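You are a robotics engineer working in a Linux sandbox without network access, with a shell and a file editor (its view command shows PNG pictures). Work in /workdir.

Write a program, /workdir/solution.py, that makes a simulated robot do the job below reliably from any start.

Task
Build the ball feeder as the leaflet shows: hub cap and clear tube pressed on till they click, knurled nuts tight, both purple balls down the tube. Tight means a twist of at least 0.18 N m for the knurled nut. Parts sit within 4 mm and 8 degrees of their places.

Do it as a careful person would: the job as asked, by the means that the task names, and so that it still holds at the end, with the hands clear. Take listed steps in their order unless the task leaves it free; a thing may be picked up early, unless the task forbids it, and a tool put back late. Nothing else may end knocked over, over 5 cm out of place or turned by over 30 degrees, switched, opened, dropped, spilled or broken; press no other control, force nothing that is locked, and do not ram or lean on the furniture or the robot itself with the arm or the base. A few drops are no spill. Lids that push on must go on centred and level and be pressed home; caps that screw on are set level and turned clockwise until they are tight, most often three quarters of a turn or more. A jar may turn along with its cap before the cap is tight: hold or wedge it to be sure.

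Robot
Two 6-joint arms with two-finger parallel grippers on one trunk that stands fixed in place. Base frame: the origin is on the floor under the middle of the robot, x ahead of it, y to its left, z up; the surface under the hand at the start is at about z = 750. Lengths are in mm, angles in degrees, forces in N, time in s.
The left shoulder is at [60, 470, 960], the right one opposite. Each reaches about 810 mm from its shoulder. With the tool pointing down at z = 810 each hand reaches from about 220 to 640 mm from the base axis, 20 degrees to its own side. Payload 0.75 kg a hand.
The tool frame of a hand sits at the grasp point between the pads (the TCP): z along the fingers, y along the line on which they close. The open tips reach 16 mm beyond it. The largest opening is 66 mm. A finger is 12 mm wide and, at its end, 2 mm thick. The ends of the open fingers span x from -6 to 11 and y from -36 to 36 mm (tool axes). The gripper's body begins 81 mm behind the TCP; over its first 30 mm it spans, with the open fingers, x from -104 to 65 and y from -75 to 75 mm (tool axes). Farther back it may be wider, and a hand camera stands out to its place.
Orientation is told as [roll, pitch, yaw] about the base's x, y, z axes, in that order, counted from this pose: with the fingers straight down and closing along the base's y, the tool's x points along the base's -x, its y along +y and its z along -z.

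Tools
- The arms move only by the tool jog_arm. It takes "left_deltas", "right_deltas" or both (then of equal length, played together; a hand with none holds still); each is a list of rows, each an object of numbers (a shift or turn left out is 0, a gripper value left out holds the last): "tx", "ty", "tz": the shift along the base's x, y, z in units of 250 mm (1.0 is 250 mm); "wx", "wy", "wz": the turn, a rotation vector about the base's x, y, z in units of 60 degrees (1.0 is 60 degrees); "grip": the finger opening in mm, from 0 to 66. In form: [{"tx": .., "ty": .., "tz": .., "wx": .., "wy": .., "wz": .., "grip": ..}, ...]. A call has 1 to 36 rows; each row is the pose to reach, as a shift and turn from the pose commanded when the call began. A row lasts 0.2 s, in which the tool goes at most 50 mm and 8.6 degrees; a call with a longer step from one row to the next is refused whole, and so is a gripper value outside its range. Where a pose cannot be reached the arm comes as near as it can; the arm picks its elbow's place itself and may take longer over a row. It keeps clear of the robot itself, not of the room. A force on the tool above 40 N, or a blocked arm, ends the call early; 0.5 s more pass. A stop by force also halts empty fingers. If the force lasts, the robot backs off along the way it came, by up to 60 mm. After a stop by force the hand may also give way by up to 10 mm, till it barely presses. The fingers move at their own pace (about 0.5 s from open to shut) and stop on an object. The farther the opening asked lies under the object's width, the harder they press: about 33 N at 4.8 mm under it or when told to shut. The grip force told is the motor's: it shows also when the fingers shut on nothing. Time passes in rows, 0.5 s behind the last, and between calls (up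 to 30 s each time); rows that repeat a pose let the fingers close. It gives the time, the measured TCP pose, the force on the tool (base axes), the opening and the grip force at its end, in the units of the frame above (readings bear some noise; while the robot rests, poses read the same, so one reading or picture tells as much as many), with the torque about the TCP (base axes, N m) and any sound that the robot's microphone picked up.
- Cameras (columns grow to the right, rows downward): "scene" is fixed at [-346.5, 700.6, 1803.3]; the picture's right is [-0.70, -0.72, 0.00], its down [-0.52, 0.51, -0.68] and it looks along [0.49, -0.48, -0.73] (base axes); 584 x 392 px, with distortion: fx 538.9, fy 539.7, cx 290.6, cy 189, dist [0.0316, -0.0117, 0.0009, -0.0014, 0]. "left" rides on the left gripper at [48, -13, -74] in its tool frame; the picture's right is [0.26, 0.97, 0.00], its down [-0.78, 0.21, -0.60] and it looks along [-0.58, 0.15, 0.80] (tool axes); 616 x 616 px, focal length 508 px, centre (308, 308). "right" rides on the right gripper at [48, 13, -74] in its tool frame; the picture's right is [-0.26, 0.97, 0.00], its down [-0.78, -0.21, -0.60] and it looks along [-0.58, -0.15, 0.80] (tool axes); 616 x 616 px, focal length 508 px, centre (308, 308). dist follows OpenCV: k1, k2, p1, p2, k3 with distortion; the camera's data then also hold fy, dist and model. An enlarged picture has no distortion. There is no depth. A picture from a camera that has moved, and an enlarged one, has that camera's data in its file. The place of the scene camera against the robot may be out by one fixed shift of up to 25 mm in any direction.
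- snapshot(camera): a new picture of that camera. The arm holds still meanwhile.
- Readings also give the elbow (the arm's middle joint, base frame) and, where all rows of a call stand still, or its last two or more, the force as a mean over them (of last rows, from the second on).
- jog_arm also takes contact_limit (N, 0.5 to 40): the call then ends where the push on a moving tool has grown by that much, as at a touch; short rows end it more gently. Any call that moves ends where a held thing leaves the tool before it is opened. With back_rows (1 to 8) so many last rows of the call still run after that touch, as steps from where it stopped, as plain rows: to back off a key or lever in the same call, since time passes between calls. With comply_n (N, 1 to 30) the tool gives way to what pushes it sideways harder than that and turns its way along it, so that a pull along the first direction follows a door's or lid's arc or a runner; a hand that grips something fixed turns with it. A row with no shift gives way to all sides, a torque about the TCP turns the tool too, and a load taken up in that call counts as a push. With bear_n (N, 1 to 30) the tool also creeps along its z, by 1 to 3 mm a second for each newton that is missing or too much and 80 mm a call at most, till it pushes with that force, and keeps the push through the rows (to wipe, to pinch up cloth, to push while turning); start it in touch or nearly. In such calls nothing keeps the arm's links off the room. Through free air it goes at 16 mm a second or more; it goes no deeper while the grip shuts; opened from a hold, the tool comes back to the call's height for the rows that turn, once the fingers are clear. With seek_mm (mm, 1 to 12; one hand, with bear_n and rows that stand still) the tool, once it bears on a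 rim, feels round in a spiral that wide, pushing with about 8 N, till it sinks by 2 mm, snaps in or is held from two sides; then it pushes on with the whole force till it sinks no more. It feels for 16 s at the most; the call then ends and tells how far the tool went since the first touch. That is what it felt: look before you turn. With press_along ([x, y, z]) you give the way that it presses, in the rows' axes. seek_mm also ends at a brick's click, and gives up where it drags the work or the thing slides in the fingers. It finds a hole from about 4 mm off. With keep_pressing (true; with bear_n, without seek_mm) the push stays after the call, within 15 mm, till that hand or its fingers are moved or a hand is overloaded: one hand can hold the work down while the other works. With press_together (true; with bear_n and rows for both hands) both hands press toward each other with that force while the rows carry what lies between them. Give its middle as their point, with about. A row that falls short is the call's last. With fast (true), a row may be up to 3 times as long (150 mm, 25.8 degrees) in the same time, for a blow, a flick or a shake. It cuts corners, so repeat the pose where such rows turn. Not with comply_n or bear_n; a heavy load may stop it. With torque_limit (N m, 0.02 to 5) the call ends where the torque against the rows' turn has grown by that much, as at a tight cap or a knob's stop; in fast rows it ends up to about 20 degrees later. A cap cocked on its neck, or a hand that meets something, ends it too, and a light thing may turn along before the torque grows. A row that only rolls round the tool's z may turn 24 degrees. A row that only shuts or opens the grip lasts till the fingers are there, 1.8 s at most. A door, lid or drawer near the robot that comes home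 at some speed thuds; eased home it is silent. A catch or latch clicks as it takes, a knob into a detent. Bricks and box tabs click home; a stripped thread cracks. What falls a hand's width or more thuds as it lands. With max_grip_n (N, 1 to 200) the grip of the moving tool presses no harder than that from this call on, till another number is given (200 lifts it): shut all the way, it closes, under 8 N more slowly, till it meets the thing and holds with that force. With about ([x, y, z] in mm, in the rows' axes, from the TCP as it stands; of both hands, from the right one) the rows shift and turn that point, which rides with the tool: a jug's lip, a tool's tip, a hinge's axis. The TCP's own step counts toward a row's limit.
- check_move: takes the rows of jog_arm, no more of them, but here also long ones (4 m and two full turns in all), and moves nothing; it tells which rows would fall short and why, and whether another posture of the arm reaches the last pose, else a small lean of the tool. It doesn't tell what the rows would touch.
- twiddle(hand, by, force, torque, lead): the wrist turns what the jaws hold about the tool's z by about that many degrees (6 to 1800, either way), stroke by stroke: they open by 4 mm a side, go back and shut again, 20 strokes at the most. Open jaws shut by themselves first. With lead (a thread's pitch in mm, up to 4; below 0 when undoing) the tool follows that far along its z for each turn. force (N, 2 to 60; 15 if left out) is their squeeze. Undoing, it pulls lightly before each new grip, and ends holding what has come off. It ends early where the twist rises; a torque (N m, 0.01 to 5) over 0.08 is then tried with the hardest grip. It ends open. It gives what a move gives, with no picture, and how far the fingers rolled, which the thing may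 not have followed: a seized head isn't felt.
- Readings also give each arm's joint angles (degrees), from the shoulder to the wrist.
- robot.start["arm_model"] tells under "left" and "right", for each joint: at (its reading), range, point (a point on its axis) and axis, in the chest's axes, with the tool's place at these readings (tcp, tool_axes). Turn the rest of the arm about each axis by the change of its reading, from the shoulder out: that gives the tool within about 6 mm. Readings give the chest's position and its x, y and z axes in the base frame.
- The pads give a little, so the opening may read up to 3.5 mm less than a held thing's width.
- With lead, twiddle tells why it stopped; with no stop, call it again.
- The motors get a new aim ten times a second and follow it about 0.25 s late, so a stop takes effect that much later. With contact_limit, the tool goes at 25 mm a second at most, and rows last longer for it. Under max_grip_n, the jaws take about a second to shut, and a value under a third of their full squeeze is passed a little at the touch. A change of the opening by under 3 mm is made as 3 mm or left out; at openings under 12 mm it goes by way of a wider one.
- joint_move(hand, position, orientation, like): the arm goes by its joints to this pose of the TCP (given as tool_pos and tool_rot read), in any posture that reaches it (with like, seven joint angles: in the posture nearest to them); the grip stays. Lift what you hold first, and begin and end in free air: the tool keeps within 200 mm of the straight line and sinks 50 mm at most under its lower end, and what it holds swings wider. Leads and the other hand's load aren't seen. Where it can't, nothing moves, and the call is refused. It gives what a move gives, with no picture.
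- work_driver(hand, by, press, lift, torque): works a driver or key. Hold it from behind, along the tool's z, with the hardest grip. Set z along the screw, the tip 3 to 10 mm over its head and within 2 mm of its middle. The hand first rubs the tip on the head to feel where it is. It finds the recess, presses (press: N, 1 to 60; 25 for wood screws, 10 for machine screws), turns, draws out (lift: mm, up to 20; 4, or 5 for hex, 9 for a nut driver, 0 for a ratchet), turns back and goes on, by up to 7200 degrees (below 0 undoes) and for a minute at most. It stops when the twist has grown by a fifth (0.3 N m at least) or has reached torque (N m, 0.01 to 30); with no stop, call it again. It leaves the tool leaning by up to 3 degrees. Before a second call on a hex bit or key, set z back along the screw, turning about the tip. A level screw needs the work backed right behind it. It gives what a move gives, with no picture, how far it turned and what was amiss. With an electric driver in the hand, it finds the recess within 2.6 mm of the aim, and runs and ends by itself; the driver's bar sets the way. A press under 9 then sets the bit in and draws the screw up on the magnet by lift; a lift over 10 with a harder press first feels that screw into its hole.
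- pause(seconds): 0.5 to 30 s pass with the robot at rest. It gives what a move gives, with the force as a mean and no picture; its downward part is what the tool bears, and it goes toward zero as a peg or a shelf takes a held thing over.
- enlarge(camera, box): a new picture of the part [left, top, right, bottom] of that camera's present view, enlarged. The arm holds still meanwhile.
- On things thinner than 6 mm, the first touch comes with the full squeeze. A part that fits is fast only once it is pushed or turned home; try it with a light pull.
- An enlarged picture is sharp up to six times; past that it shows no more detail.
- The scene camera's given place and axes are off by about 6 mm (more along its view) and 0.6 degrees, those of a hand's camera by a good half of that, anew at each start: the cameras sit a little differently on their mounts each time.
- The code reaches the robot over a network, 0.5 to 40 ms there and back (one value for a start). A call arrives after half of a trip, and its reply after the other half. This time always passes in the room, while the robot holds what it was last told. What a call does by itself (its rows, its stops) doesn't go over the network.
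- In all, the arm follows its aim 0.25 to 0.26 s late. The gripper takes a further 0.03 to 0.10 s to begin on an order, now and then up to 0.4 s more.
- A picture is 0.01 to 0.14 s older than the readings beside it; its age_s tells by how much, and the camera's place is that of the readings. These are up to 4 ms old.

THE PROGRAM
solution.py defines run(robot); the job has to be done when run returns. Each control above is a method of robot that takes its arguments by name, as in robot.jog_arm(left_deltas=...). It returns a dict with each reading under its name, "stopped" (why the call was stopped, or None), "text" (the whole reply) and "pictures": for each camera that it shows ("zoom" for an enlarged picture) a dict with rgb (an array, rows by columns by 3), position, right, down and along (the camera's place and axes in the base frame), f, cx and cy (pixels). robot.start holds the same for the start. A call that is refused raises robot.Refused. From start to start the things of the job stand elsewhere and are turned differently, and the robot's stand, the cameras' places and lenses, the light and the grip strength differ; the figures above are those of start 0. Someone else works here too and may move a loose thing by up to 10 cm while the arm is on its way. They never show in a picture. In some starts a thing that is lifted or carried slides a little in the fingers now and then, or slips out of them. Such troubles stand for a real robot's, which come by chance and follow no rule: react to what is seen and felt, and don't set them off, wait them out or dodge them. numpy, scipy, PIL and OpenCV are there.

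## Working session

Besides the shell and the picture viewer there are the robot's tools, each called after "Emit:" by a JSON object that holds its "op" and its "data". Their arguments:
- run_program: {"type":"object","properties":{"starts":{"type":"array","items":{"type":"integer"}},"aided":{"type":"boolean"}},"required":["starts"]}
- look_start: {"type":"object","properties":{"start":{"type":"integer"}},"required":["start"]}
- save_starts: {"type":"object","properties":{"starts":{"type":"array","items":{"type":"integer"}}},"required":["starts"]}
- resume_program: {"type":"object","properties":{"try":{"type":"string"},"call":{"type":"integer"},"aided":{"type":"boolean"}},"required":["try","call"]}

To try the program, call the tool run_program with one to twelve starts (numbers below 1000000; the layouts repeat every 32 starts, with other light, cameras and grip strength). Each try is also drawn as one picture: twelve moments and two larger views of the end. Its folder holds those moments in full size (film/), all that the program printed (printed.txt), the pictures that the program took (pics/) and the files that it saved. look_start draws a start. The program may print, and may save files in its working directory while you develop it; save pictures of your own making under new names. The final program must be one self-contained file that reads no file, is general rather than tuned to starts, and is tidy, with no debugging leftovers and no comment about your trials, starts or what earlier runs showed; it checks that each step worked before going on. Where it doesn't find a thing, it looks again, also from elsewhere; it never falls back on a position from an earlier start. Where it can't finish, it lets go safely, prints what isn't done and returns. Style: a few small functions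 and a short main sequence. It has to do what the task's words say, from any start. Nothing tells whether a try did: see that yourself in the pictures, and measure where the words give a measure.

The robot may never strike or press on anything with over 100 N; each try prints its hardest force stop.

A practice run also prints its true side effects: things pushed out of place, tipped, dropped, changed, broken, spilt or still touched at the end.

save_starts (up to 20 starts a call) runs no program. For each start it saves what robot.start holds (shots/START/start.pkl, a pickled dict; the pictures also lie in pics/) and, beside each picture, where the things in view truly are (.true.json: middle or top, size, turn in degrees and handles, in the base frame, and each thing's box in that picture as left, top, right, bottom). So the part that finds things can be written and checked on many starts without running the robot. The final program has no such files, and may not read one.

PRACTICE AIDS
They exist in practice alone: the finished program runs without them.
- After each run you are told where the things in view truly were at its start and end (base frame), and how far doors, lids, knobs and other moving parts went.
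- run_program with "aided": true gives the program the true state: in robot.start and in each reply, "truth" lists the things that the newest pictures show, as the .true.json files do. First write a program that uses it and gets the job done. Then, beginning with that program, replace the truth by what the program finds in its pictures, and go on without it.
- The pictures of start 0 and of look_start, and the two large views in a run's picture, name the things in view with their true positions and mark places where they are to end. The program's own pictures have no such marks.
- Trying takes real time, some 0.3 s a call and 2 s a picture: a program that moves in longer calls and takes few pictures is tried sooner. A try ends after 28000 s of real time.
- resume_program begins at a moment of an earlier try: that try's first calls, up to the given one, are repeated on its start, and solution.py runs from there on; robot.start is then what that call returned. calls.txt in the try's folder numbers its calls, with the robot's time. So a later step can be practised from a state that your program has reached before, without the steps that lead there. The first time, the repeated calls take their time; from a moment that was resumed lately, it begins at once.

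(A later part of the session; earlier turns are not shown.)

```bash
cd /workdir; cat src/a_geometry.py src/b_models.py src/c_view.py
```

```text
"""Builds the ball feeder as its leaflet shows.

Lengths are in mm, angles in degrees. Poses are 4x4 matrices in the bench frame: its origin is
on the mat under the middle of the feeder's base, and its axes run along the mat's grid.
The hand cameras calibrate each arm on that grid and find the parts by colour and outline.
"""
import cv2
import numpy as np
from numpy.linalg import inv, norm
from scipy.optimize import least_squares
from scipy.spatial import ConvexHull
from scipy.spatial.transform import Rotation

cv2.setNumThreads(1)


class Trouble(Exception):
    """A step did not work out."""


# ---------------------------------------------------------------- poses and solids

def pose(shift=(0, 0, 0), turn=(0, 0, 0)):
    T = np.eye(4)
    T[:3, :3] = Rotation.from_rotvec(turn, degrees=True).as_matrix()
    T[:3, 3] = shift
    return T


def spin(angle):
    return pose(turn=(0, 0, angle))


def above(T, height):
    return pose((0, 0, height)) @ T


def moved(T, step):
    """T shifted by step[:3] and turned about its own origin by step[3:]."""
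    U = pose(T[:3, 3] + step[:3], step[3:])
    U[:3, :3] = U[:3, :3] @ T[:3, :3]
    return U


def offset(A, B):
    """The step that moves B onto A."""
    turn = Rotation.from_matrix(A[..., :3, :3] @ np.swapaxes(B[..., :3, :3], -1, -2))
    return np.concatenate([A[..., :3, 3] - B[..., :3, 3], turn.as_rotvec(degrees=True)], -1)


def carry(T, points):
    return np.asarray(points) @ T[:3, :3].T + T[:3, 3]


def unit(v):
    return v / norm(v, axis=-1, keepdims=True)


def dot(a, b):
    return (a * b).sum(-1)


def lean(T):
    """The angle between the z axis of T and the vertical."""
    return np.degrees(np.arccos(np.clip(T[..., 2, 2], -1, 1)))


class Solid:
    """A convex solid. Each row of edges is a point, its tangent and the two faces' normals."""

    def __init__(self, corners, pitch=1.5):
        corners = np.array(corners, float)
        hull = ConvexHull(corners)
        faces, edges = hull.equations, []
        for i, (triangle, neighbours) in enumerate(zip(hull.simplices, hull.neighbors)):
            for k, j in enumerate(neighbours):
                if j > i and faces[i, :3] @ faces[j, :3] < .9999:
                    a, b = corners[np.delete(triangle, k)]
                    n = int(norm(b - a) / pitch) + 1
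                    frame = np.r_[unit(b - a), faces[i, :3], faces[j, :3]]
                    edges += [np.r_[a + (b - a) * (m + .5) / n, frame] for m in range(n)]
        self.corners, self.edges = corners[hull.vertices], np.array(edges)
        self.faces = np.unique(faces.round(5), axis=0)
        self.triangles = corners[hull.simplices]
        self.low, self.high = corners.min(0), corners.max(0)


def box(x0, x1, y0, y1, z0, z1, bevel=0, pitch=1.5):
    low, high = np.array([x0, y0, z0]), np.array([x1, y1, z1])
    return Solid([np.where(side, high, low) - (2 * side - 1) * bevel * (1 - axis)
                  for side in map(np.array, np.ndindex(2, 2, 2)) for axis in np.eye(3)], pitch)


def lathe(profile, x=0, y=0, sides=24):
    angles = np.arange(sides) * 2 * np.pi / sides
    return Solid([(x + r * np.cos(a), y + r * np.sin(a), z) for r, z in profile for a in angles])


def hole(radius, z, x=0, y=0):
    """The edge points of a round hole in an upward face."""
    a = np.linspace(0, 2 * np.pi, max(16, int(radius * 4)), endpoint=False)
    c, s, o = np.cos(a), np.sin(a), 0 * a
    return np.c_[x + radius * c, y + radius * s, z + o, -s, c, o, o, o, o + 1, o, o, o + 1]


class Shape:
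    """A few solids and holes in the frame of one thing."""

    def __init__(self, solids, holes=()):
        self.solids = solids
        self.edges = np.vstack([s.edges for s in solids] + list(holes))
        self.is_hole = np.arange(len(self.edges)) >= sum(len(s.edges) for s in solids)
        self.corners = np.vstack([s.corners for s in solids])
        self.low, self.high = self.corners.min(0), self.corners.max(0)
        self.middle, self.radius = (self.low + self.high) / 2, norm(self.high - self.low) / 2

    def hides(self, eye, points, swell=-.15):
        """Which of the points lie behind the shape as seen from the eye."""
        hidden = np.zeros(len(points), bool)
        for solid in self.solids:
            normals, levels = solid.faces[:, :3], solid.faces[:, 3] - swell
            a, b = normals @ eye + levels, points @ normals.T + levels
            near = np.flatnonzero(~(b[:, a > 0] > 0).any(1))
            b = b[near]
            t = a / np.where(a == b, 1e-9, a - b)
            enter = np.where(a > 0, t, 0).max(1)
            leave = np.where((a <= 0) & (b > 0), t, 1).min(1)
            hidden[near[enter < leave]] = True
        return hidden

    def outline(self, eye):
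        """The edges that the eye sees: points, tangents, the silhouette's normals, and hole flags."""
        points, tangents, first, second = np.split(self.edges, 4, axis=1)
        sight = eye - points
        a, b = dot(sight, first) > 0, dot(sight, second) > 0
        crease = a & b & ((dot(first, second) < .5) | self.is_hole)
        keep = np.flatnonzero((a != b) | crease)
        keep = keep[~self.hides(eye, points[keep])]
        out = unit(np.cross(sight[keep], tangents[keep]))
        out *= (np.sign(dot(out, (first + second)[keep])) * (a != b)[keep])[:, None]
        return points[keep], tangents[keep], out, self.is_hole[keep]

    def distance(self, points, reach=30.):
        """How near the nearest point comes to the shape; reach if none comes that near."""
        points = points[((points > self.low - reach) & (points < self.high + reach)).all(1)]
        for solid in self.solids:
            near = points[((points > solid.low - reach) & (points < solid.high + reach)).all(1)]
            if len(near):
                reach = min(reach, (near @ solid.faces[:, :3].T + solid.faces[:, 3]).max(1).min())
        return reach

    def skin(self, pitch):
        """Points spread over the whole surface."""
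        points = []
        for a, b, c in np.vstack([s.triangles for s in self.solids]):
            n = int(max(norm(b - a), norm(c - a), norm(c - b)) / pitch * 1.5) + 1
            i, j = np.tril_indices(n + 1)
            points.append(a + np.outer(i - j, b - a) / n + np.outer(j, c - a) / n)
        points = np.vstack([self.corners] + points)
        return points[np.unique(np.floor(points / pitch), axis=0, return_index=True)[1]]


# ---------------------------------------------------------------- the kit and the gripper

POSTS = [(32, 62), (32, -62)]
MAT = np.array([(-175, -340), (75, 340)])
TABLE_LEVEL = -7
GRID = 20

SLAB = Shape([box(-62, 62, -80, 80, 0, 18, .5)])
BASE = Shape(
    [*SLAB.solids, box(-14, 14, 30.6, 41.7, 18, 43.5, .3), box(-14, 14, -19, -10.6, 18, 43.5, .3),
     box(-14, -10.7, -10.6, 30.6, 18, 25.5), box(10.7, 14, -10.6, 30.6, 18, 25.5),
     box(-58.5, 14.6, -54, -51.4, 18, 21), box(-58.5, 14.6, -22.8, -20.2, 18, 21),
     box(-58.5, -55.9, -54, -20.2, 18, 21), box(12, 14.6, -54, -20.2, 18, 21)]
    + [lathe([(8, 18), (8, 51)], *post) for post in POSTS]
    + [lathe([(3, 51), (3, 97.8), (1.8, 99)], *post, 16) for post in POSTS])
SERVO = Shape([box(-20, 20, -10, 10, 0, 36, 1), box(-27, 27, -9, 9, 26, 28.5, .2),
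               lathe([(9, 36), (9, 39)], 10), box(5.5, 14.5, -4.5, 4.5, 39, 55, .4),
               lathe([(2.5, 55), (2.5, 74.8), (1.3, 76)], 10, 0, 16),
               box(-17, -11, -4, 4, 36, 37.4)])
CHUTE = Shape([Solid([(x, y, z) for x in xs for y, z in ((-33, 0), (33, 0), (-33, a), (33, b))])
               for xs, a, b in (((-13.5, -10.7), 16, 28), ((10.7, 13.5), 16, 28),
                                ((-10.7, 10.7), 5, 18.7))])
SHELF = Shape([box(-72, 72, -20, 20, 0, 5, .3)], [hole(3.6, 5, x) for x in (-62, 62)])
WHEEL = Shape([lathe([(46, 0), (46, 18)], sides=64), lathe([(9.5, 18), (9.5, 29.2), (8.7, 30)])],
              [hole(3, 30)] + [hole(10.5, 18, *c) for c in ((32, 0), (0, 32), (-32, 0), (0, -32))])
CAP = Shape([lathe([(9, 0), (9, 12), (7, 14)])])
BRIDGE = Shape([box(-72, 72, -17, 17, 20.5, 27.5, .3),
                lathe([(16.5, 27.5), (16.5, 34.3), (15.8, 35)], sides=32)]
               + [lathe([(8, 0), (8, 20.5)], x) for x in (-62, 62)],
               [hole(13.5, 35), hole(3.55, 27.5, -62), hole(3.55, 27.5, 62)])
NUT = Shape([lathe([(13, 5), (13, 13.2), (12.2, 14)], sides=32), lathe([(5.4, 0), (5.4, 5)])],
            [hole(3.3, 14)])
TUBE = Shape([lathe([(13, 0), (13, 52)], sides=32)])
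BALL = Shape([lathe([(9.5 * np.sin(a), 9.5 - 9.5 * np.cos(a)) for a in np.linspace(.1, 3.04, 11)])])
# What is fixed to the work board (the ball tray, the shelf's two rests) and the leaflet behind it.
FITTINGS = Shape([box(-130, -94, 208, 297, 0, 8, pitch=99)]
                 + [box(10, 60, y - 4, y + 4, 0, 8, pitch=99) for y in (-255, -185)]
                 + [Solid([(x, y, z) for y in (-245, 185)
                           for x, z in ((82, -7), (278, 262), (330, -7))], 99)])

FINGERS_DOWN = np.diag([-1., 1, -1, 1])
PAD = np.array([3.3, 0, 12])
FINGER_TIP = [(-1.65, 0, 16.1), (8.33, 0, 16.1), (-1.65, 1.9, 16.1), (8.33, 1.9, 16.1),
              (-17.2, 4.25, -28), (19, 4.25, -28), (-20, 21.3, -28), (17.1, 21.3, -28)]
FINGER_ROOT = FINGER_TIP[4:] + [(x, y, z) for x in (-28, 28) for y in (6, 28) for z in (-46, -74)]


def finger(side, corners):
    return Solid(np.array(corners) * (1, side, 1), 1.)


FINGERS = {side: Shape([finger(side, FINGER_TIP), finger(side, FINGER_ROOT)]) for side in (-1, 1)}
FINGER_SKIN = {side: shape.skin(3) for side, shape in FINGERS.items()}
PALM_SKIN = Shape([box(*size, pitch=99) for size in (
    (-22, 30, -75, 75, -101, -74), (30, 66, -25, 25, -96, -71), (-112, -20, -25, 25, -140, -96),
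    (-40, 40, -40, 40, -240, -101))]).skin(9)


def hand_skin(gap):
    """Points on the gripper's fingers, in the tool frame."""
    return np.vstack([FINGER_SKIN[side] + (0, side * gap / 2, 0) for side in (-1, 1)])



def spins(step):
    return np.array([spin(angle) for angle in range(0, 360, step)])


class Kind:
    """One sort of part: its looks, the turns that leave it alike, its ways to lie and to be gripped.

    A grip is a point for the pads, the yaws of the closing line in the part's frame, and a width.
    """

    def __init__(self, name, shape, colour, symmetry, grips, rolls=(0,), marks=(), stands=()):
        self.name, self.shape, self.colour, self.symmetry = name, shape, colour, symmetry
        self.skin, self.round, self.marks = shape.skin(4), len(symmetry) > 4, marks
        self.postures = [pose(turn=(roll, 0, 0)) for roll in rolls]
        self.chances = [1] + [.93] * (len(rolls) - 1)
        self.stands = [np.eye(4)] + [pose(turn=(roll, 0, 0)) for roll in stands]
        grips = [(pose(point) @ hand_pose(yaw, tilt) @ pose(-PAD), width, cost)
                 for point, yaws, width, cost in grips for yaw in yaws for tilt in range(-180, 180, 5)]
        self.grips, self.widths, self.grip_costs = map(np.array, zip(*grips))


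def hand_pose(yaw, tilt=0):
    """Fingers down, the camera looking toward yaw; a tilt points the fingers that way too."""
    return spin(yaw) @ pose(turn=(0, -tilt, 0)) @ FINGERS_DOWN


ROUND = spins(10)
END_FOR_END = pose((0, 0, 52), (180, 0, 0))
KINDS = {kind.name: kind for kind in [
    Kind("wheel", WHEEL, "yellow", spins(90), [((0, 0, 26), range(0, 90, 10), 19, 0)]),
    Kind("servo", SERVO, "black", spins(360),
         [((x, 0, 29), (0, 180), 20, 0) for x in (0, 8)] + [((10, 0, 48), (0, 90, 180, 270), 9, 1)],
         (0, 90, -90), [("white", (-14, 0, 37.4)), ("brass", (10, 0, 50))]),
    Kind("chute", CHUTE, "red", spins(360), [((0, y, 13), (90, 270), 27, -y / 20) for y in (0, -12)]),
    Kind("shelf", SHELF, "white", spins(180),
         [((x, 0, 2.5), (0,), 40, abs(x) / 40) for x in (-50, -20, 0, 20, 50)]),
    Kind("bridge", BRIDGE, "blue", spins(180),
         [((x, 0, 25.5), (0,), 34, abs(x) / 40) for x in (-45, -25, 0, 25, 45)]),
    Kind("cap", CAP, "red", ROUND, [((0, 0, 9), (0,), 18, 0)], (0, 40, 90, 180)),
    Kind("nut", NUT, "brass", ROUND, [((0, 0, 10), (0,), 26, 0)]),
    Kind("ball", BALL, "purple", ROUND, [((0, 0, 9.5), (0,), 19, 0)]),
    Kind("tube", TUBE, "haze", np.r_[ROUND, END_FOR_END @ ROUND],
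         [((0, 0, z), (0,), 26, 0) for z in (30, 40)], (90, 0), stands=(90,))]}

# ---------------------------------------------------------------- pictures

MAT_COLOUR = np.array([-.45, 0, -.15])
# Bounds on log(red / green), log(blue / green) and log(brightness / the mat's brightness).
COLOURS = {
    "wood": [(.04, .33, -.6, -.14, -.2, 9)],
    "red": [(.6, 9, -.5, .3, -9, 9)],
    "white": [(-.15, .12, -.14, .15, .4, 9)],
    "yellow": [(-.05, .3, -9, -.7, -.7, 9)],
    "blue": [(-9, -.2, .25, 9, -9, 9)],
    "brass": [(-.35, .36, -9, -.6, -9, 9)],
    "purple": [(.12, 9, .35, 9, -9, 9)],
    "grey": [(-.25, .4, -.55, .3, -9, .25)],
    "haze": [(-.27, .3, -.5, .15, -.4, 9)],
    "black": [(-.25, .25, -.13, .3, -9, -.1), (-9, .1, .2, 9, -9, 9), (-.3, .36, -9, -.45, -9, 9),
              (-.33, .25, -.3, .3, -9, -.7)],
}


def blur(image, sigma):
    return cv2.GaussianBlur(image.astype(np.float32), (0, 0), sigma)


def sample(image, uv, border=cv2.BORDER_REPLICATE):
    flat = uv.astype(np.float32).reshape(-1, uv.shape[-2], 2)
    values = cv2.remap(image, flat, None, cv2.INTER_LINEAR, borderMode=border)
    return values.reshape(uv.shape[:-1] + image.shape[2:])


class View:
    """One picture of a hand camera, the camera's pose T, and the shapes that ride in front of it."""

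    def __init__(self, picture, mat_tone=None):
        self.rgb, self.f = np.asarray(picture["rgb"]), picture["f"]
        self.centre = np.array([picture["cx"], picture["cy"]]) - .5
        self.size = np.array(self.rgb.shape[1::-1])
        self.given = pose(picture["position"])
        axes = np.array([picture["right"], picture["down"], picture["along"]]).T
        self.given[:3, :3] = Rotation.from_matrix(axes).as_matrix()
        self.T, self.fingers = np.eye(4), []
        r, g, b = cv2.split(blur(self.rgb, 2) + 3)
        self.mat = (g > 1.2 * r) & (g > 1.02 * b) & (b > .85 * r) & (g > 18)
        self.tones = blur(np.sqrt(self.rgb + 8.), .7)
        self.mat_tone, self.masks = mat_tone, {}
        if mat_tone is None or self.mat.mean() > .1:
            greens = self.rgb[self.mat] if self.mat.any() else self.rgb[0]
            self.mat_tone = np.log(np.median(greens, axis=0) + 4)

    @property
    def eye(self):
        return self.T[:3, 3]

    def project(self, points):
        c = (points - self.eye) @ self.T[:3, :3]
        return c[..., :2] / np.maximum(c[..., 2:], 1) * self.f + self.centre

    def rays(self, uv):
        return np.c_[(uv - self.centre) / self.f, np.ones(len(uv))]

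    def ground(self, uv, level=0):
        d = self.rays(uv) @ self.T[:3, :3].T
        return self.eye + d * (level - self.eye[2]) / np.minimum(d[:, 2:], -.01)

    def shows(self, points, others=(), margin=-.15):
        """Which points are in the picture and not behind a finger or one of the other shapes."""
        uv = self.project(points)
        seen = ((uv > 4) & (uv < self.size - 5)).all(1)
        for shape, T in [(s, self.T @ T) for s, T in self.fingers] + list(others):
            back = inv(T)
            swell = max(margin, .8) if shape in FINGERS.values() else margin
            seen[seen] = ~shape.hides(carry(back, self.eye), carry(back, points[seen]), swell)
        return seen

    def unhidden(self):
        """For every third pixel, whether it looks past the fingers."""
        if "fingers" not in self.masks:
            uv = np.stack(np.meshgrid(*[np.arange(1., n, 3) for n in self.size]), -1)
            far = carry(self.T, 200 * self.rays(uv.reshape(-1, 2)))
            self.masks["fingers"] = self.shows(far).reshape(uv.shape[:2])
        return self.masks["fingers"]

    def mask(self, colour):
        """How well each pixel has the colour, from 0 to 255."""
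        if colour not in self.masks:
            shift = (MAT_COLOUR - self.mat_tone).astype(np.float32)
            r, g, b = cv2.split(np.log(blur(self.rgb, 1) + 4) + shift)
            features = r - g, b - g, np.maximum(np.maximum(r, g), b)
            depth = np.max([np.min([np.minimum(x - low, high - x) for x, low, high in
                                    zip(features, bounds[::2], bounds[1::2])], 0)
                            for bounds in COLOURS[colour]], 0)
            self.masks[colour] = (np.clip(.5 + depth / .1, 0, 1) * 255).astype(np.uint8)
        return self.masks[colour]

    def contrast(self, shape, T, colour, shifts, others=(), band=2.):
        """For each shift of the shape, the sum over its silhouette of colour inside less outside."""
        points, _, normals, silhouette, _ = self.outline(shape, T, others)
        stride = len(points) // 250 + 1
        points, normals = points[silhouette][::stride], normals[silhouette][::stride]
        if not len(points):
            return np.zeros(len(shifts)), 0
        uv = self.project(points + shifts[:, None])
        step = normals * band * self.f / norm(points - self.eye, axis=1)[:, None]
        inside, outside = (sample(self.mask(colour), uv + k * step) / 255 for k in (-1, 1))
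        return (inside - outside).sum(1) * stride, len(points) * stride

    def outline(self, shape, T, others=()):
        """Visible edge points, their pixels and normals, and which are silhouette, or that or a hole."""
        points, tangents, out, holes = shape.outline(carry(inv(T), self.eye))
        points, tangents, out = carry(T, points), tangents @ T[:3, :3].T, out @ T[:3, :3].T
        seen = self.shows(points, others)
        points, tangents, out = points[seen], tangents[seen], out[seen]
        uv = self.project(points)
        normals = unit(self.project(points + .1 * tangents) - uv + 1e-9)[:, ::-1] * (-1, 1)
        normals[dot(self.project(points + out) - uv, normals) < 0] *= -1
        return points, uv, normals, out.any(1), out.any(1) | holes[seen]

    def find_edges(self, uv, normals, width):
        """How far along each normal the best edge lies within the width, and how strong it is."""
        steps = np.arange(-width - 1, width + 1.1, .5)
        across = uv[:, None] + steps[:, None] * normals[:, None]
        along = normals[:, None, ::-1] * (1.5, -1.5)
        profile = sum(sample(self.tones, across + k * along) for k in (-1, 0, 1)) / 3
        slope, steps = norm(profile[:, 2:] - profile[:, :-2], axis=2), steps[2:-2]
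        left, mid, right = slope[:, :-2], slope[:, 1:-1], slope[:, 2:]
        peaks = mid * (mid >= right) * (mid > left)
        best = np.arange(len(uv)), np.argmax(peaks * np.exp(-(steps / width) ** 2), 1)
        bend = np.minimum(left[best] - 2 * mid[best] + right[best], -1e-6)
        return steps[best[1]] + np.clip(.25 * (left[best] - right[best]) / bend, -.5, .5), peaks[best]

    def grid_lines(self):
        """Points on the mat's lines, their normals, and the number of the piece of line each is on."""
        zoom = min(self.f / 500, 2) ** .7
        s = 1.1 * zoom
        x = np.arange(-int(4 * s), int(4 * s) + 1, dtype=np.float32)
        g0 = np.exp(-x * x / 2 / s ** 2)
        g0 /= g0.sum()
        g1, g2 = x * g0 / s ** 2, (x * x / s ** 2 - 1) * g0 / s ** 2
        g2 -= g0 * g2.sum()
        light = np.log(self.rgb.mean(2, dtype=np.float32) + 12)
        gx, gy, xx, yy, xy = (cv2.sepFilter2D(light, -1, a, b) for a, b in
                              ((g1, g0), (g0, g1), (g2, g0), (g0, g2), (g1, g1)))
        ridge = np.maximum(np.hypot((xx - yy) / 2, xy) - (xx + yy) / 2, 1e-6)
        a, b = blur((yy - xx) * ridge, 2.5 * zoom), blur(-2 * xy * ridge, 2.5 * zoom)
        angle = np.arctan2(b, a) / 2
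        shift = (gx * np.cos(angle) + gy * np.sin(angle)) / ridge
        on = (cv2.erode(self.mat.astype(np.uint8), np.ones((5, 5))) > 0) & (ridge * s * s > .02)
        on &= (np.abs(shift) < .6) & (np.hypot(a, b) > .6 * blur(ridge ** 2, 2.5 * zoom))
        on[:3] = on[-3:] = on[:, :3] = on[:, -3:] = False
        pieces = cv2.connectedComponents(on.astype(np.uint8))[1][on]
        normals = np.c_[np.cos(angle[on]), np.sin(angle[on])]
        uv = np.argwhere(on)[:, ::-1] + normals * shift[on][:, None]
        long = np.bincount(pieces)[pieces] >= 6
        return uv[long], normals[long], pieces[long]


def line_axes(view, T, uv, normals):
    """For each line point, the axis that stays constant along it, and whether it runs with the grid."""
    planes = unit(np.cross(view.rays(uv), np.c_[normals[:, ::-1] * (-1, 1), 0 * uv[:, 0]]))
    slant = np.abs(planes @ T[:3, :3].T)[:, :2]
    return slant.argmax(1), slant.min(1) < .07


def rough_camera(view, lines):
    """The camera's pose from the grid alone, up to whole grid steps, starting some degrees off."""
    uv, normals, pieces = lines
    rays, T = view.rays(uv), view.T.copy()
    numbers, counts = np.unique(pieces, return_counts=True)
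    planes = np.array([np.linalg.svd(rays[pieces == n], full_matrices=False)[2][2] for n in numbers])
    for scale in (.15, .1, .07, .05, .03, .02, .01, .01, .005):
        turned = planes @ T[:3, :3].T
        axes = np.eye(3)[np.abs(turned[:, :2]).argmin(1)]
        error, J = dot(turned, axes), np.cross(turned, axes)
        JW = J.T * np.minimum(counts, 40) ** 2 / (1 + (error / scale) ** 2) ** 2
        T = moved(T, np.r_[0, 0, 0, -np.degrees(np.linalg.solve(JW @ J + np.eye(3), JW @ error))])
    axis, straight = line_axes(view, T, uv, normals)
    d = rays @ T[:3, :3].T
    slope = -d[np.arange(len(d)), axis] / d[:, 2]
    weight = straight * (d[:, 2] / norm(d, axis=1)) ** 2
    heights = T[2, 3] + np.arange(-60, 60, .5)
    waves = np.array([np.exp(2j * np.pi / GRID * np.outer(heights, slope[axis == k])) @ weight[axis == k]
                      for k in (0, 1)])
    best = np.abs(waves).sum(0).argmax()
    phase = -np.angle(waves[:, best]) * GRID / 2 / np.pi
    T[:3, 3] = np.r_[phase + np.round((T[:2, 3] - phase) / GRID) * GRID, heights[best]]
    return T


def fix_camera(view, lines, guess, doubt):
    """The camera's pose on the grid near the guess, with its information matrix; None if unclear."""
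    uv, normals, _ = lines
    axis, straight = line_axes(view, guess, uv, normals)
    rays, axis, T = view.rays(uv[straight]), axis[straight], guess
    if len(rays) < 150:
        return None
    each, prior = np.arange(len(rays)), np.diag(np.repeat(doubt, 3) ** -2.)
    for scale in (4, 3, 2, 1.5, 1, .7, .5, .4):
        d = rays @ T[:3, :3].T
        reach = T[2, 3] / np.maximum(-d[:, 2], .05)
        error = (T[axis, 3] + reach * d[each, axis] + GRID / 2) % GRID - GRID / 2
        slope = np.eye(3)[axis]
        slope[:, 2] = d[each, axis] / np.maximum(-d[:, 2], .05)
        pixel = reach * norm(slope, axis=1) / view.f
        miss = error / np.maximum(1, 1.5 * pixel)
        J = np.c_[slope, np.radians(np.cross(d * reach[:, None], slope))]
        JW = J.T * np.minimum(pixel, .3 / pixel) / (1 + (miss / scale) ** 2) ** 2
        T = moved(T, -np.linalg.solve(JW @ J + prior, JW @ error + prior @ offset(T, guess)))
    return (T, JW @ J) if np.mean(np.abs(miss) < .7) > .65 else None


def fit(views, shape, guess, doubt, widths=(3, 2, 1.5, 1, .7), others=(), pivot=None):
    """Fits the shape's edges to the views. Gives the pose, and the share of its outline that was met.

    The doubts say how far it may have shifted and turned about the pivot; the widths (mm) how far
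    edges are sought.
    """
    first = frame = pose(carry(guess, shape.middle) if pivot is None else pivot)
    T, prior, met = guess, np.diag(np.array(doubt, float) ** -2), np.zeros(1)
    for width in widths:
        H, b, met = prior.copy(), -prior @ offset(frame, first), [np.zeros(1)]
        for view in views:
            points, uv, normals, _, bold = view.outline(shape, T, others)
            if len(points) < 5:
                continue
            depth = (points - view.eye) @ view.T[:3, 2]
            pixel = np.median(depth) / view.f
            span = np.clip(round(width / pixel), 2, 24)
            error, strength = view.find_edges(uv, normals, span)
            slope = np.c_[normals, -dot(normals, uv - view.centre) / view.f] @ view.T[:3, :3].T
            slope *= view.f / depth[:, None]
            J = np.c_[slope, np.radians(np.cross(points - frame[:3, 3], slope))]
            weight = np.clip(strength / .35, 0, 1) ** 2 / (1 + (3 * error / span) ** 2) ** 2
            JW = J.T * weight * np.where(bold, 1, .5) / (1 + (.25 / pixel) ** 2)
            H, b = H + JW @ J, b + JW @ error
            met.append(((np.abs(error) < max(1, .35 / pixel)) & (strength > .15))[bold])
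        frame = moved(frame, np.linalg.solve(H, b))
        T = frame @ inv(first) @ guess
    return T, np.concatenate(met).mean()
```

```bash
cd /workdir; cat src/cc_find.py src/d_arm.py
```

```text
# ---------------------------------------------------------------- finding the parts

WORK_AREA = np.array([(-192, -440), (105, 500)])


def floor_under(points):
    """The height of the mat or the table under each point."""
    on_mat = ((points[..., :2] > MAT[0]) & (points[..., :2] < MAT[1])).all(-1)
    return np.where(on_mat, 0, TABLE_LEVEL)


def resting(shape, turn, spot):
    """The pose of the shape, turned so, with its middle over the spot and lying on the bench."""
    T = pose(np.r_[spot[:2], 0]) @ turn @ pose(-shape.middle)
    return above(T, floor_under(np.asarray(spot)) - carry(T, shape.corners)[:, 2].min())


def patch(reach, step, heights=(0,)):
    """Shifts that cover a square."""
    steps = np.arange(-reach, reach + .01, step)
    return np.array([(x, y, z) for x in steps for y in steps for z in heights])


def best_views(views, shape, T, others, count):
    """The views that show most of the shape, and show it largest."""
    points = carry(T, shape.corners[::len(shape.corners) // 24 + 1])
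    worth = [view.shows(points, others).mean() ** 3 / norm(points[0] - view.eye) for view in views]
    return [views[i] for i in np.argsort(worth)[::-1][:count] if worth[i] >= .05 * max(worth)]


def climb(views, kind, T, others, steps=(3, 2.5, 2, 1.5)):
    """Shifts and turns the pose so that its silhouette parts the kind's colour from the rest."""
    turning = not kind.round or 10 < lean(T) < 170
    for step in steps:
        middle, options = carry(T, kind.shape.middle), []
        shifts = patch(2 * step, step * 2 / 3, np.arange(-2, 3) * step * .8)
        for angle in np.array([0, -1, 1] if turning else [0]) * 60 * step / kind.shape.radius:
            U = pose(middle) @ spin(angle) @ pose(-middle) @ T
            worth = agreement(views, kind, U, others, shifts, step) - .003 * np.abs(shifts[:, 2])
            options.append((worth.max(), pose(shifts[worth.argmax()]) @ U))
        T = max(options, key=lambda option: option[0])[1]
    return T


def agreement(views, kind, T, others, shifts=np.zeros((1, 3)), band=2.):
    """Up to 1 for each shift: how well the silhouette has the colour inside and none outside."""
    sums = [view.contrast(kind.shape, T, kind.colour, shifts, others, band) for view in views]
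    return sum(total for total, _ in sums) / (sum(count for _, count in sums) + kind.shape.radius)


def polish(views, kind, T, others, doubt=(5, 5, 4, 6, 6, 8), widths=(3, 2, 1.5, 1, .7), pivot=None):
    """Fits the edges; the score is high when colours and edges all agree with the pose."""
    T, met = fit(views, kind.shape, T, doubt, widths, others, pivot)
    return np.sqrt(met * max(agreement(views, kind, T, others)[0], 0)), T


class Search:
    """Looks for one kind of part in some views, among other things that are known."""

    def __init__(self, views, kind, others):
        self.views, self.kind, self.others = views, kind, others
        self.votes = {view: self.vote(view) for view in views}
        inward = kind.shape.middle - kind.skin
        self.points = (kind.skin + unit(inward + 1e-6))[::len(kind.skin) // 120 + 1]

    def vote(self, view):
        """For every third pixel 1 if it has the colour, -1 if not, 0 if it shows something known."""
        mask = cv2.morphologyEx(view.mask(self.kind.colour), cv2.MORPH_OPEN, np.ones((3, 3)))
        votes = (mask[1::3, 1::3] / np.float32(127.5) - 1) * view.unhidden()
        uv = np.argwhere(votes > 0)[:, ::-1] * 3. + 1
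        level = 0 if self.kind.colour in ("haze", "black", "brass") else 12
        votes[votes > 0] *= view.shows(view.ground(uv, level), self.others, 2)
        return votes

    def support(self, views, points):
        """From -1 to 1: how much the views agree that these groups of points have the colour."""
        votes = np.array([sample(self.votes[view], (view.project(points) - 1) / 3, cv2.BORDER_CONSTANT)
                          for view in views])
        return votes.sum((0, -1)) / (np.abs(votes).sum((0, -1)) + .3 * points.shape[-2])

    def spots(self):
        """The middles of the patches on the bench that have the colour and a fitting size."""
        size = np.sort(self.kind.shape.high - self.kind.shape.low)
        x, y = np.meshgrid(*[np.arange(low, high, 4.) for low, high in WORK_AREA.T])
        points = np.stack([x, y, 0 * x], -1)
        points[..., 2] = floor_under(points) + .6 * size[0]
        agreed = blur(self.support(self.views, points.reshape(-1, 1, 3)).reshape(x.shape), 1) > .15
        count, labels = cv2.connectedComponents(agreed.astype(np.uint8))
        patches = sorted((points[labels == k] for k in range(1, count)), key=len, reverse=True)
        return [p.mean(0) for p in patches if .15 < 16 * len(p) / size[1] / size[2] < 3][:6]

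    def guesses(self, views, posture, spot):
        """The likeliest few poses in this posture near the spot."""
        kind, upright = self.kind, abs(posture[2, 2]) > .99
        shifts = patch(9 + kind.shape.radius // 8 * 3, 3)
        poses = [resting(kind.shape, spin(yaw) @ posture, spot)
                 for yaw in range(0, 360 // len(kind.symmetry) if upright else 360, 10)]
        worth = np.array([self.support(views, carry(T, self.points) + shifts[:, None]) for T in poses])
        best = worth.max(1)
        peaks = [i for i in np.argsort(-best) if best[i] >= max(best[i - 1], best[(i + 1) % len(best)])]
        return [climb(views, kind, pose(shifts[worth[i].argmax()]) @ poses[i], self.others)
                for i in (range(len(poses)) if len(poses) < 10 else peaks[:3]) if best[i] > best.max() - .25]

    def examine(self, spot):
        """The best score and pose of such a part near the spot."""
        kind, shape, results = self.kind, self.kind.shape, [(0, None)]
        views = best_views(self.views, shape, resting(shape, np.eye(4), spot), self.others, 4)
        for posture, chance in zip(kind.postures, kind.chances):
            for T in self.guesses(views, posture, spot):
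                score, T = polish(views, kind, T, self.others)
                body = carry(T, (kind.skin + shape.middle) / 2)
                if all(other.distance(carry(inv(U), body), 1) > -2 for other, U in self.others):
                    results.append((score * chance * marked(views, kind, T), T))
        return max(results, key=lambda result: result[0])

    def finds(self):
        """Scores and poses of all that looks like such a part, the best first."""
        results = [self.examine(spot) for spot in self.spots()]
        return sorted((result for result in results if result[0] > 0), key=lambda result: -result[0])


def marked(views, kind, T):
    """Near 1 if the spots of other colours that the kind bears are where the pose puts them."""
    seen = [sample(view.mask(colour), view.project(carry(T, [point])))[0] / 255
            for view in views for colour, point in kind.marks
            if view.shows(carry(T, [point]))[0]]
    return .7 + .45 * np.mean(seen) if seen else 1

# ---------------------------------------------------------------- the arms

UPPER_ARM, UPPER_BEND, FOREARM, HAND_LENGTH = 305.85, 11.228, 300, 200
JOINT_LOW = np.array([-150, -60, 33, -110, 14, -168])
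JOINT_HIGH = np.array([150, 67, 165, 110, 120, 168])
JOINT_SLACK = np.array([.12, .6, .35, .1, .2, .1])
JOINT_STIFFNESS = np.array([150, 330, 300, 60, 100, 25])  # N m per radian
ROW_KEYS = ("tx", "ty", "tz", "wx", "wy", "wz")
ROW_UNITS = np.array([250, 250, 250, 60, 60, 60])
OPEN = 66
# How far joint zeros, the camera's mount and the shoulder's place may be off.
CALIBRATION_DOUBT = np.r_[[3] * 6, [.15] * 3, [.2] * 3, 999, 999, 10, .3, .3, .3]


def forward(angles):
    """Tool poses in the shoulder's frame."""
    q = np.radians(angles)
    upper, fore = q[..., 1] + np.radians(UPPER_BEND), q[..., 1] + q[..., 2]
    out = UPPER_ARM * np.sin(upper) + FOREARM * np.sin(fore)
    wrist = [out * np.cos(q[..., 0]), out * np.sin(q[..., 0]),
             UPPER_ARM * np.cos(upper) + FOREARM * np.cos(fore)]
    T = np.zeros(q.shape[:-1] + (4, 4)) + np.eye(4)
    T[..., :3, :3] = (Rotation.from_euler("ZY", np.stack([q[..., 0], fore], -1))
                      * Rotation.from_euler("ZYZ", q[..., 3:])).as_matrix()
    T[..., :3, 3] = np.stack(wrist, -1) + HAND_LENGTH * T[..., :3, 2]
    return T


def backward(T):
    """Joint angles for tool poses in the shoulder's frame; out of reach, the arm is stretched."""
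    x, y, z = np.moveaxis(T[..., :3, 3] - HAND_LENGTH * T[..., :3, 2], -1, 0)
    span = (x * x + y * y + z * z - UPPER_ARM ** 2 - FOREARM ** 2) / (2 * UPPER_ARM * FOREARM)
    elbow, swing = np.arccos(np.clip(span, -1, .985)), np.arctan2(y, x)
    upper = np.arctan2(np.hypot(x, y), z) - np.arctan2(FOREARM * np.sin(elbow),
                                                       UPPER_ARM + FOREARM * np.cos(elbow))
    c, s, cf, sf = np.cos(swing), np.sin(swing), np.cos(upper + elbow), np.sin(upper + elbow)
    axes = np.array([[c * cf, s * cf, -sf], [-s, c, 0 * c], [c * sf, s * sf, cf]])
    Q = np.moveaxis(axes, (0, 1), (-2, -1)) @ T[..., :3, :3]
    angles = [swing, upper, elbow, np.arctan2(Q[..., 1, 2], Q[..., 0, 2]),
              np.arccos(np.clip(Q[..., 2, 2], -1, 1)), np.arctan2(Q[..., 2, 1], -Q[..., 2, 0])]
    return np.degrees(np.stack(angles, -1)) + (0, -UPPER_BEND, UPPER_BEND, 0, 0, 0)


def strain(angles):
    """A cost that grows toward the joints' limits and is infinite beyond them."""
    room = np.minimum(angles - JOINT_LOW, JOINT_HIGH - angles)
    cost = (np.maximum(0, 1 - room / (20, 6, 14, 70, 20, 30)) ** 2).sum(-1)
    return np.where((room > 0).all(-1), cost, np.inf)


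def between(corners, step=.5):
    """A dense path of joint angles through the corners."""
    legs = [np.linspace(a, b, int(np.abs(b - a).max() / step) + 2) for a, b in zip(corners, corners[1:])]
    return np.vstack(legs)


class Arm:
    """One arm: its readings, its calibration against the bench, and its moves."""

    def __init__(self, robot, side):
        self.robot, self.side, self.sign = robot, side, 1 if side == "left" else -1
        self.shoulder = np.array([60, 470 * self.sign, 960])
        self.slack, self.held, self.fixes, self.mat_tone = np.zeros(6), None, [], None
        self.read(robot.start)
        self.aimed = self.angles
        given = View(robot.start["pictures"][side]).given
        self.mount = inv(pose(self.shoulder) @ forward(self.angles)) @ given
        self.expected = np.r_[np.zeros(12), self.shoulder - (470, -40, 757), 0, 0, 0]
        self.calibration = self.expected.copy()

    def read(self, reply):
        T = pose(np.array(reply[self.side + "_tool_pos"]) - self.shoulder)
        T[:3, :3] = Rotation.from_euler("xyz", reply[self.side + "_tool_rot"], degrees=True).as_matrix()
        self.angles, self.reply = backward(T @ FINGERS_DOWN), reply
        self.gap = reply[self.side + "_finger_gap"]
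        self.force = np.array(reply[self.side + "_contact_force"])
        self.torque = np.array(reply[self.side + "_ft_torque"])
        return reply

    def tool(self, angles=None, calibration=None):
        """Where the tool truly is at these joint readings."""
        x = self.calibration if calibration is None else calibration
        return pose(x[12:15], x[15:]) @ forward((self.angles if angles is None else angles) + x[:6])

    def camera(self, angles, calibration=None):
        x = self.calibration if calibration is None else calibration
        return self.tool(angles, x) @ pose(x[6:9], x[9:12]) @ self.mount

    def joints(self, T):
        x = self.calibration
        return backward(inv(pose(x[12:15], x[15:])) @ T) - x[:6]

    def add_fix(self, angles, T, information):
        """Takes in a measured pose of the camera."""
        spread = inv(information + np.eye(6) * 1e-3) + np.diag(np.repeat([.15, .03], 3) ** 2)
        self.fixes.append((angles, T, np.linalg.cholesky(inv(spread)).T))
        self.recalibrate(angles)

    def recalibrate(self, angles):
        """Fits the calibration to all fixes, most closely to those near these joint angles."""
        readings, poses, weights = map(np.array, zip(*self.fixes))
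        near = np.exp(-(norm(readings - angles, axis=1) / 25) ** 2)
        weights = weights * (.3 + .7 * near)[:, None, None]

        def misfit(x):
            errors = weights @ offset(self.camera(readings, x), poses)[..., None]
            return np.r_[errors.ravel(), (x - self.expected) / CALIBRATION_DOUBT]

        self.calibration = least_squares(misfit, self.calibration, loss="soft_l1", f_scale=1.5).x

    def learn_mount(self, views):
        """Finds the open fingers in the views, which tells where the tool is for the camera."""
        tips = Shape([finger(side, np.add(FINGER_TIP, (0, self.gap / 2, 0))) for side in (-1, 1)])
        keep = tips.edges[:, 2] > -15
        tips.edges, tips.is_hole = tips.edges[keep], tips.is_hole[keep]
        for view in views:
            view.T, view.fingers = self.mount, []
        shifts = patch(9, .75, np.arange(-18, 18.1, 1.5)) @ self.mount[:3, :3].T
        scores = sum(view.contrast(tips, np.eye(4), "grey", shifts, band=1)[0] for view in views)
        T, met = fit(views, tips, pose(shifts[scores.argmax()]), [2, 2, 2, .3, .3, .3],
                     (1.2, .8, .6, .4, .4))
        if met > .7:
            self.expected[6:12] = offset(inv(T), np.eye(4))
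            self.calibration[6:12] = self.expected[6:12]
            self.recalibrate(self.angles)
        return met > .7

    def picture(self, box=None):
        """A new view, posed as the calibration has it."""
        if box is None:
            picture = self.robot.snapshot(camera=self.side)["pictures"][self.side]
        else:
            picture = self.robot.enlarge(camera=self.side, box=box)["pictures"]["zoom"]
        view = View(picture, self.mat_tone)
        self.mat_tone = view.mat_tone
        view.angles = self.angles = backward(pose(-self.shoulder) @ view.given @ inv(self.mount))
        self.place(view)
        return view

    def place(self, view):
        view.T = self.camera(view.angles)
        tool = inv(view.T) @ self.tool(view.angles)
        view.fingers = [(FINGERS[k], tool @ pose((0, k * self.gap / 2, 0))) for k in (-1, 1)]

    def send(self, steps, grip=None, **options):
        """One call of the arm: steps are shifts and turns from the pose commanded last."""
        rows = [dict(zip(ROW_KEYS, (step / ROW_UNITS).tolist())) for step in steps]
        if grip is not None:
            rows[0]["grip"] = float(np.clip(grip, 0, OPEN))
        reply = self.read(self.robot.jog_arm(**{self.side + "_deltas": rows}, **options))
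        if reply["stopped"]:
            self.aimed = self.angles
            raise Trouble("the %s arm was stopped: %s" % (self.side, reply["stopped"]))

    def origin(self, trust):
        """Where a move starts: with full trust at the readings, with none where the last was aimed."""
        return self.aimed + trust * (self.angles - self.aimed)

    def follow(self, path, pace=40., trust=1., **options):
        """Runs along a dense path of joint angles, leading each joint by its friction's slack."""
        path = np.vstack([self.origin(trust), path])
        aims = [path[0] + self.slack]
        for before, after in zip(path, path[1:]):
            self.slack = np.clip(self.slack + 4 * (after - before), -JOINT_SLACK, JOINT_SLACK)
            aims.append(after + self.slack)
        aims, self.aimed = np.array(aims), path[-1]
        steps = offset(forward(aims[1:]), forward(aims[:-1]))
        spent = np.r_[0, np.cumsum(np.maximum(norm(steps[:, :3], axis=1) / pace,
                                              norm(steps[:, 3:], axis=1) / 8) + 1e-9)]
        speeds = np.ones(int(spent[-1] + 1.9))
        speeds[[0, -1]] = .55
        marks = np.r_[0, np.cumsum(speeds), speeds.sum()] * spent[-1] / speeds.sum()
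        poses = forward(np.array([np.interp(marks, spent, joint) for joint in aims.T]).T)
        for first in range(0, len(poses) - 1, 36):
            self.send(offset(poses[first + 1:first + 37], poses[first]), **options)

    def straight(self, *goals, pace=10., trust=1., **options):
        """Moves the tool along straight lines through the poses."""
        path, start = [], self.tool(self.origin(trust))
        for goal in goals:
            step = offset(goal, start)
            n = int(norm(step) / 2) + 2
            path += [moved(start, step * k / n) for k in range(1, n + 1)]
            start = goal
        self.follow(self.joints(np.array(path)), pace, trust, **options)

    def lower(self, depth, pace=5.):
        """Commands the tool straight down from where it was aimed, whatever holds it up."""
        self.straight(above(self.tool(self.aimed), -depth), pace=pace, trust=0)

    def nudge(self, step):
        """A small step of the command, with no lead."""
        self.aim_at(self.aimed + self.joints(moved(self.tool(), step)) - self.joints(self.tool()))

    def aim_at(self, angles, rows=1):
        poses = forward(np.linspace(self.aimed, angles, rows + 1))
        self.aimed = angles
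        self.send(offset(poses[1:], poses[0]))

    def push(self, point, force):
        """Leads the soft joints on so that the point pushes with about this much more force."""
        local = carry(inv(self.tool()), point)
        shifts = np.array([carry(T, local) - point for T in self.tool(self.angles + .01 * np.eye(6))])
        torques = shifts @ force / np.radians(.01) / 1000
        self.aim_at(self.aimed + np.degrees(torques / JOINT_STIFFNESS), 3)

    def relax(self):
        """Takes the command back to where the tool is, so that it presses on nothing."""
        self.aimed, self.slack = self.aimed + self.slack, np.zeros(6)
        self.aim_at(self.angles, 3)

    def grip(self, opening, rows=1, **options):
        self.send(np.zeros((rows, 6)), opening, **options)
```

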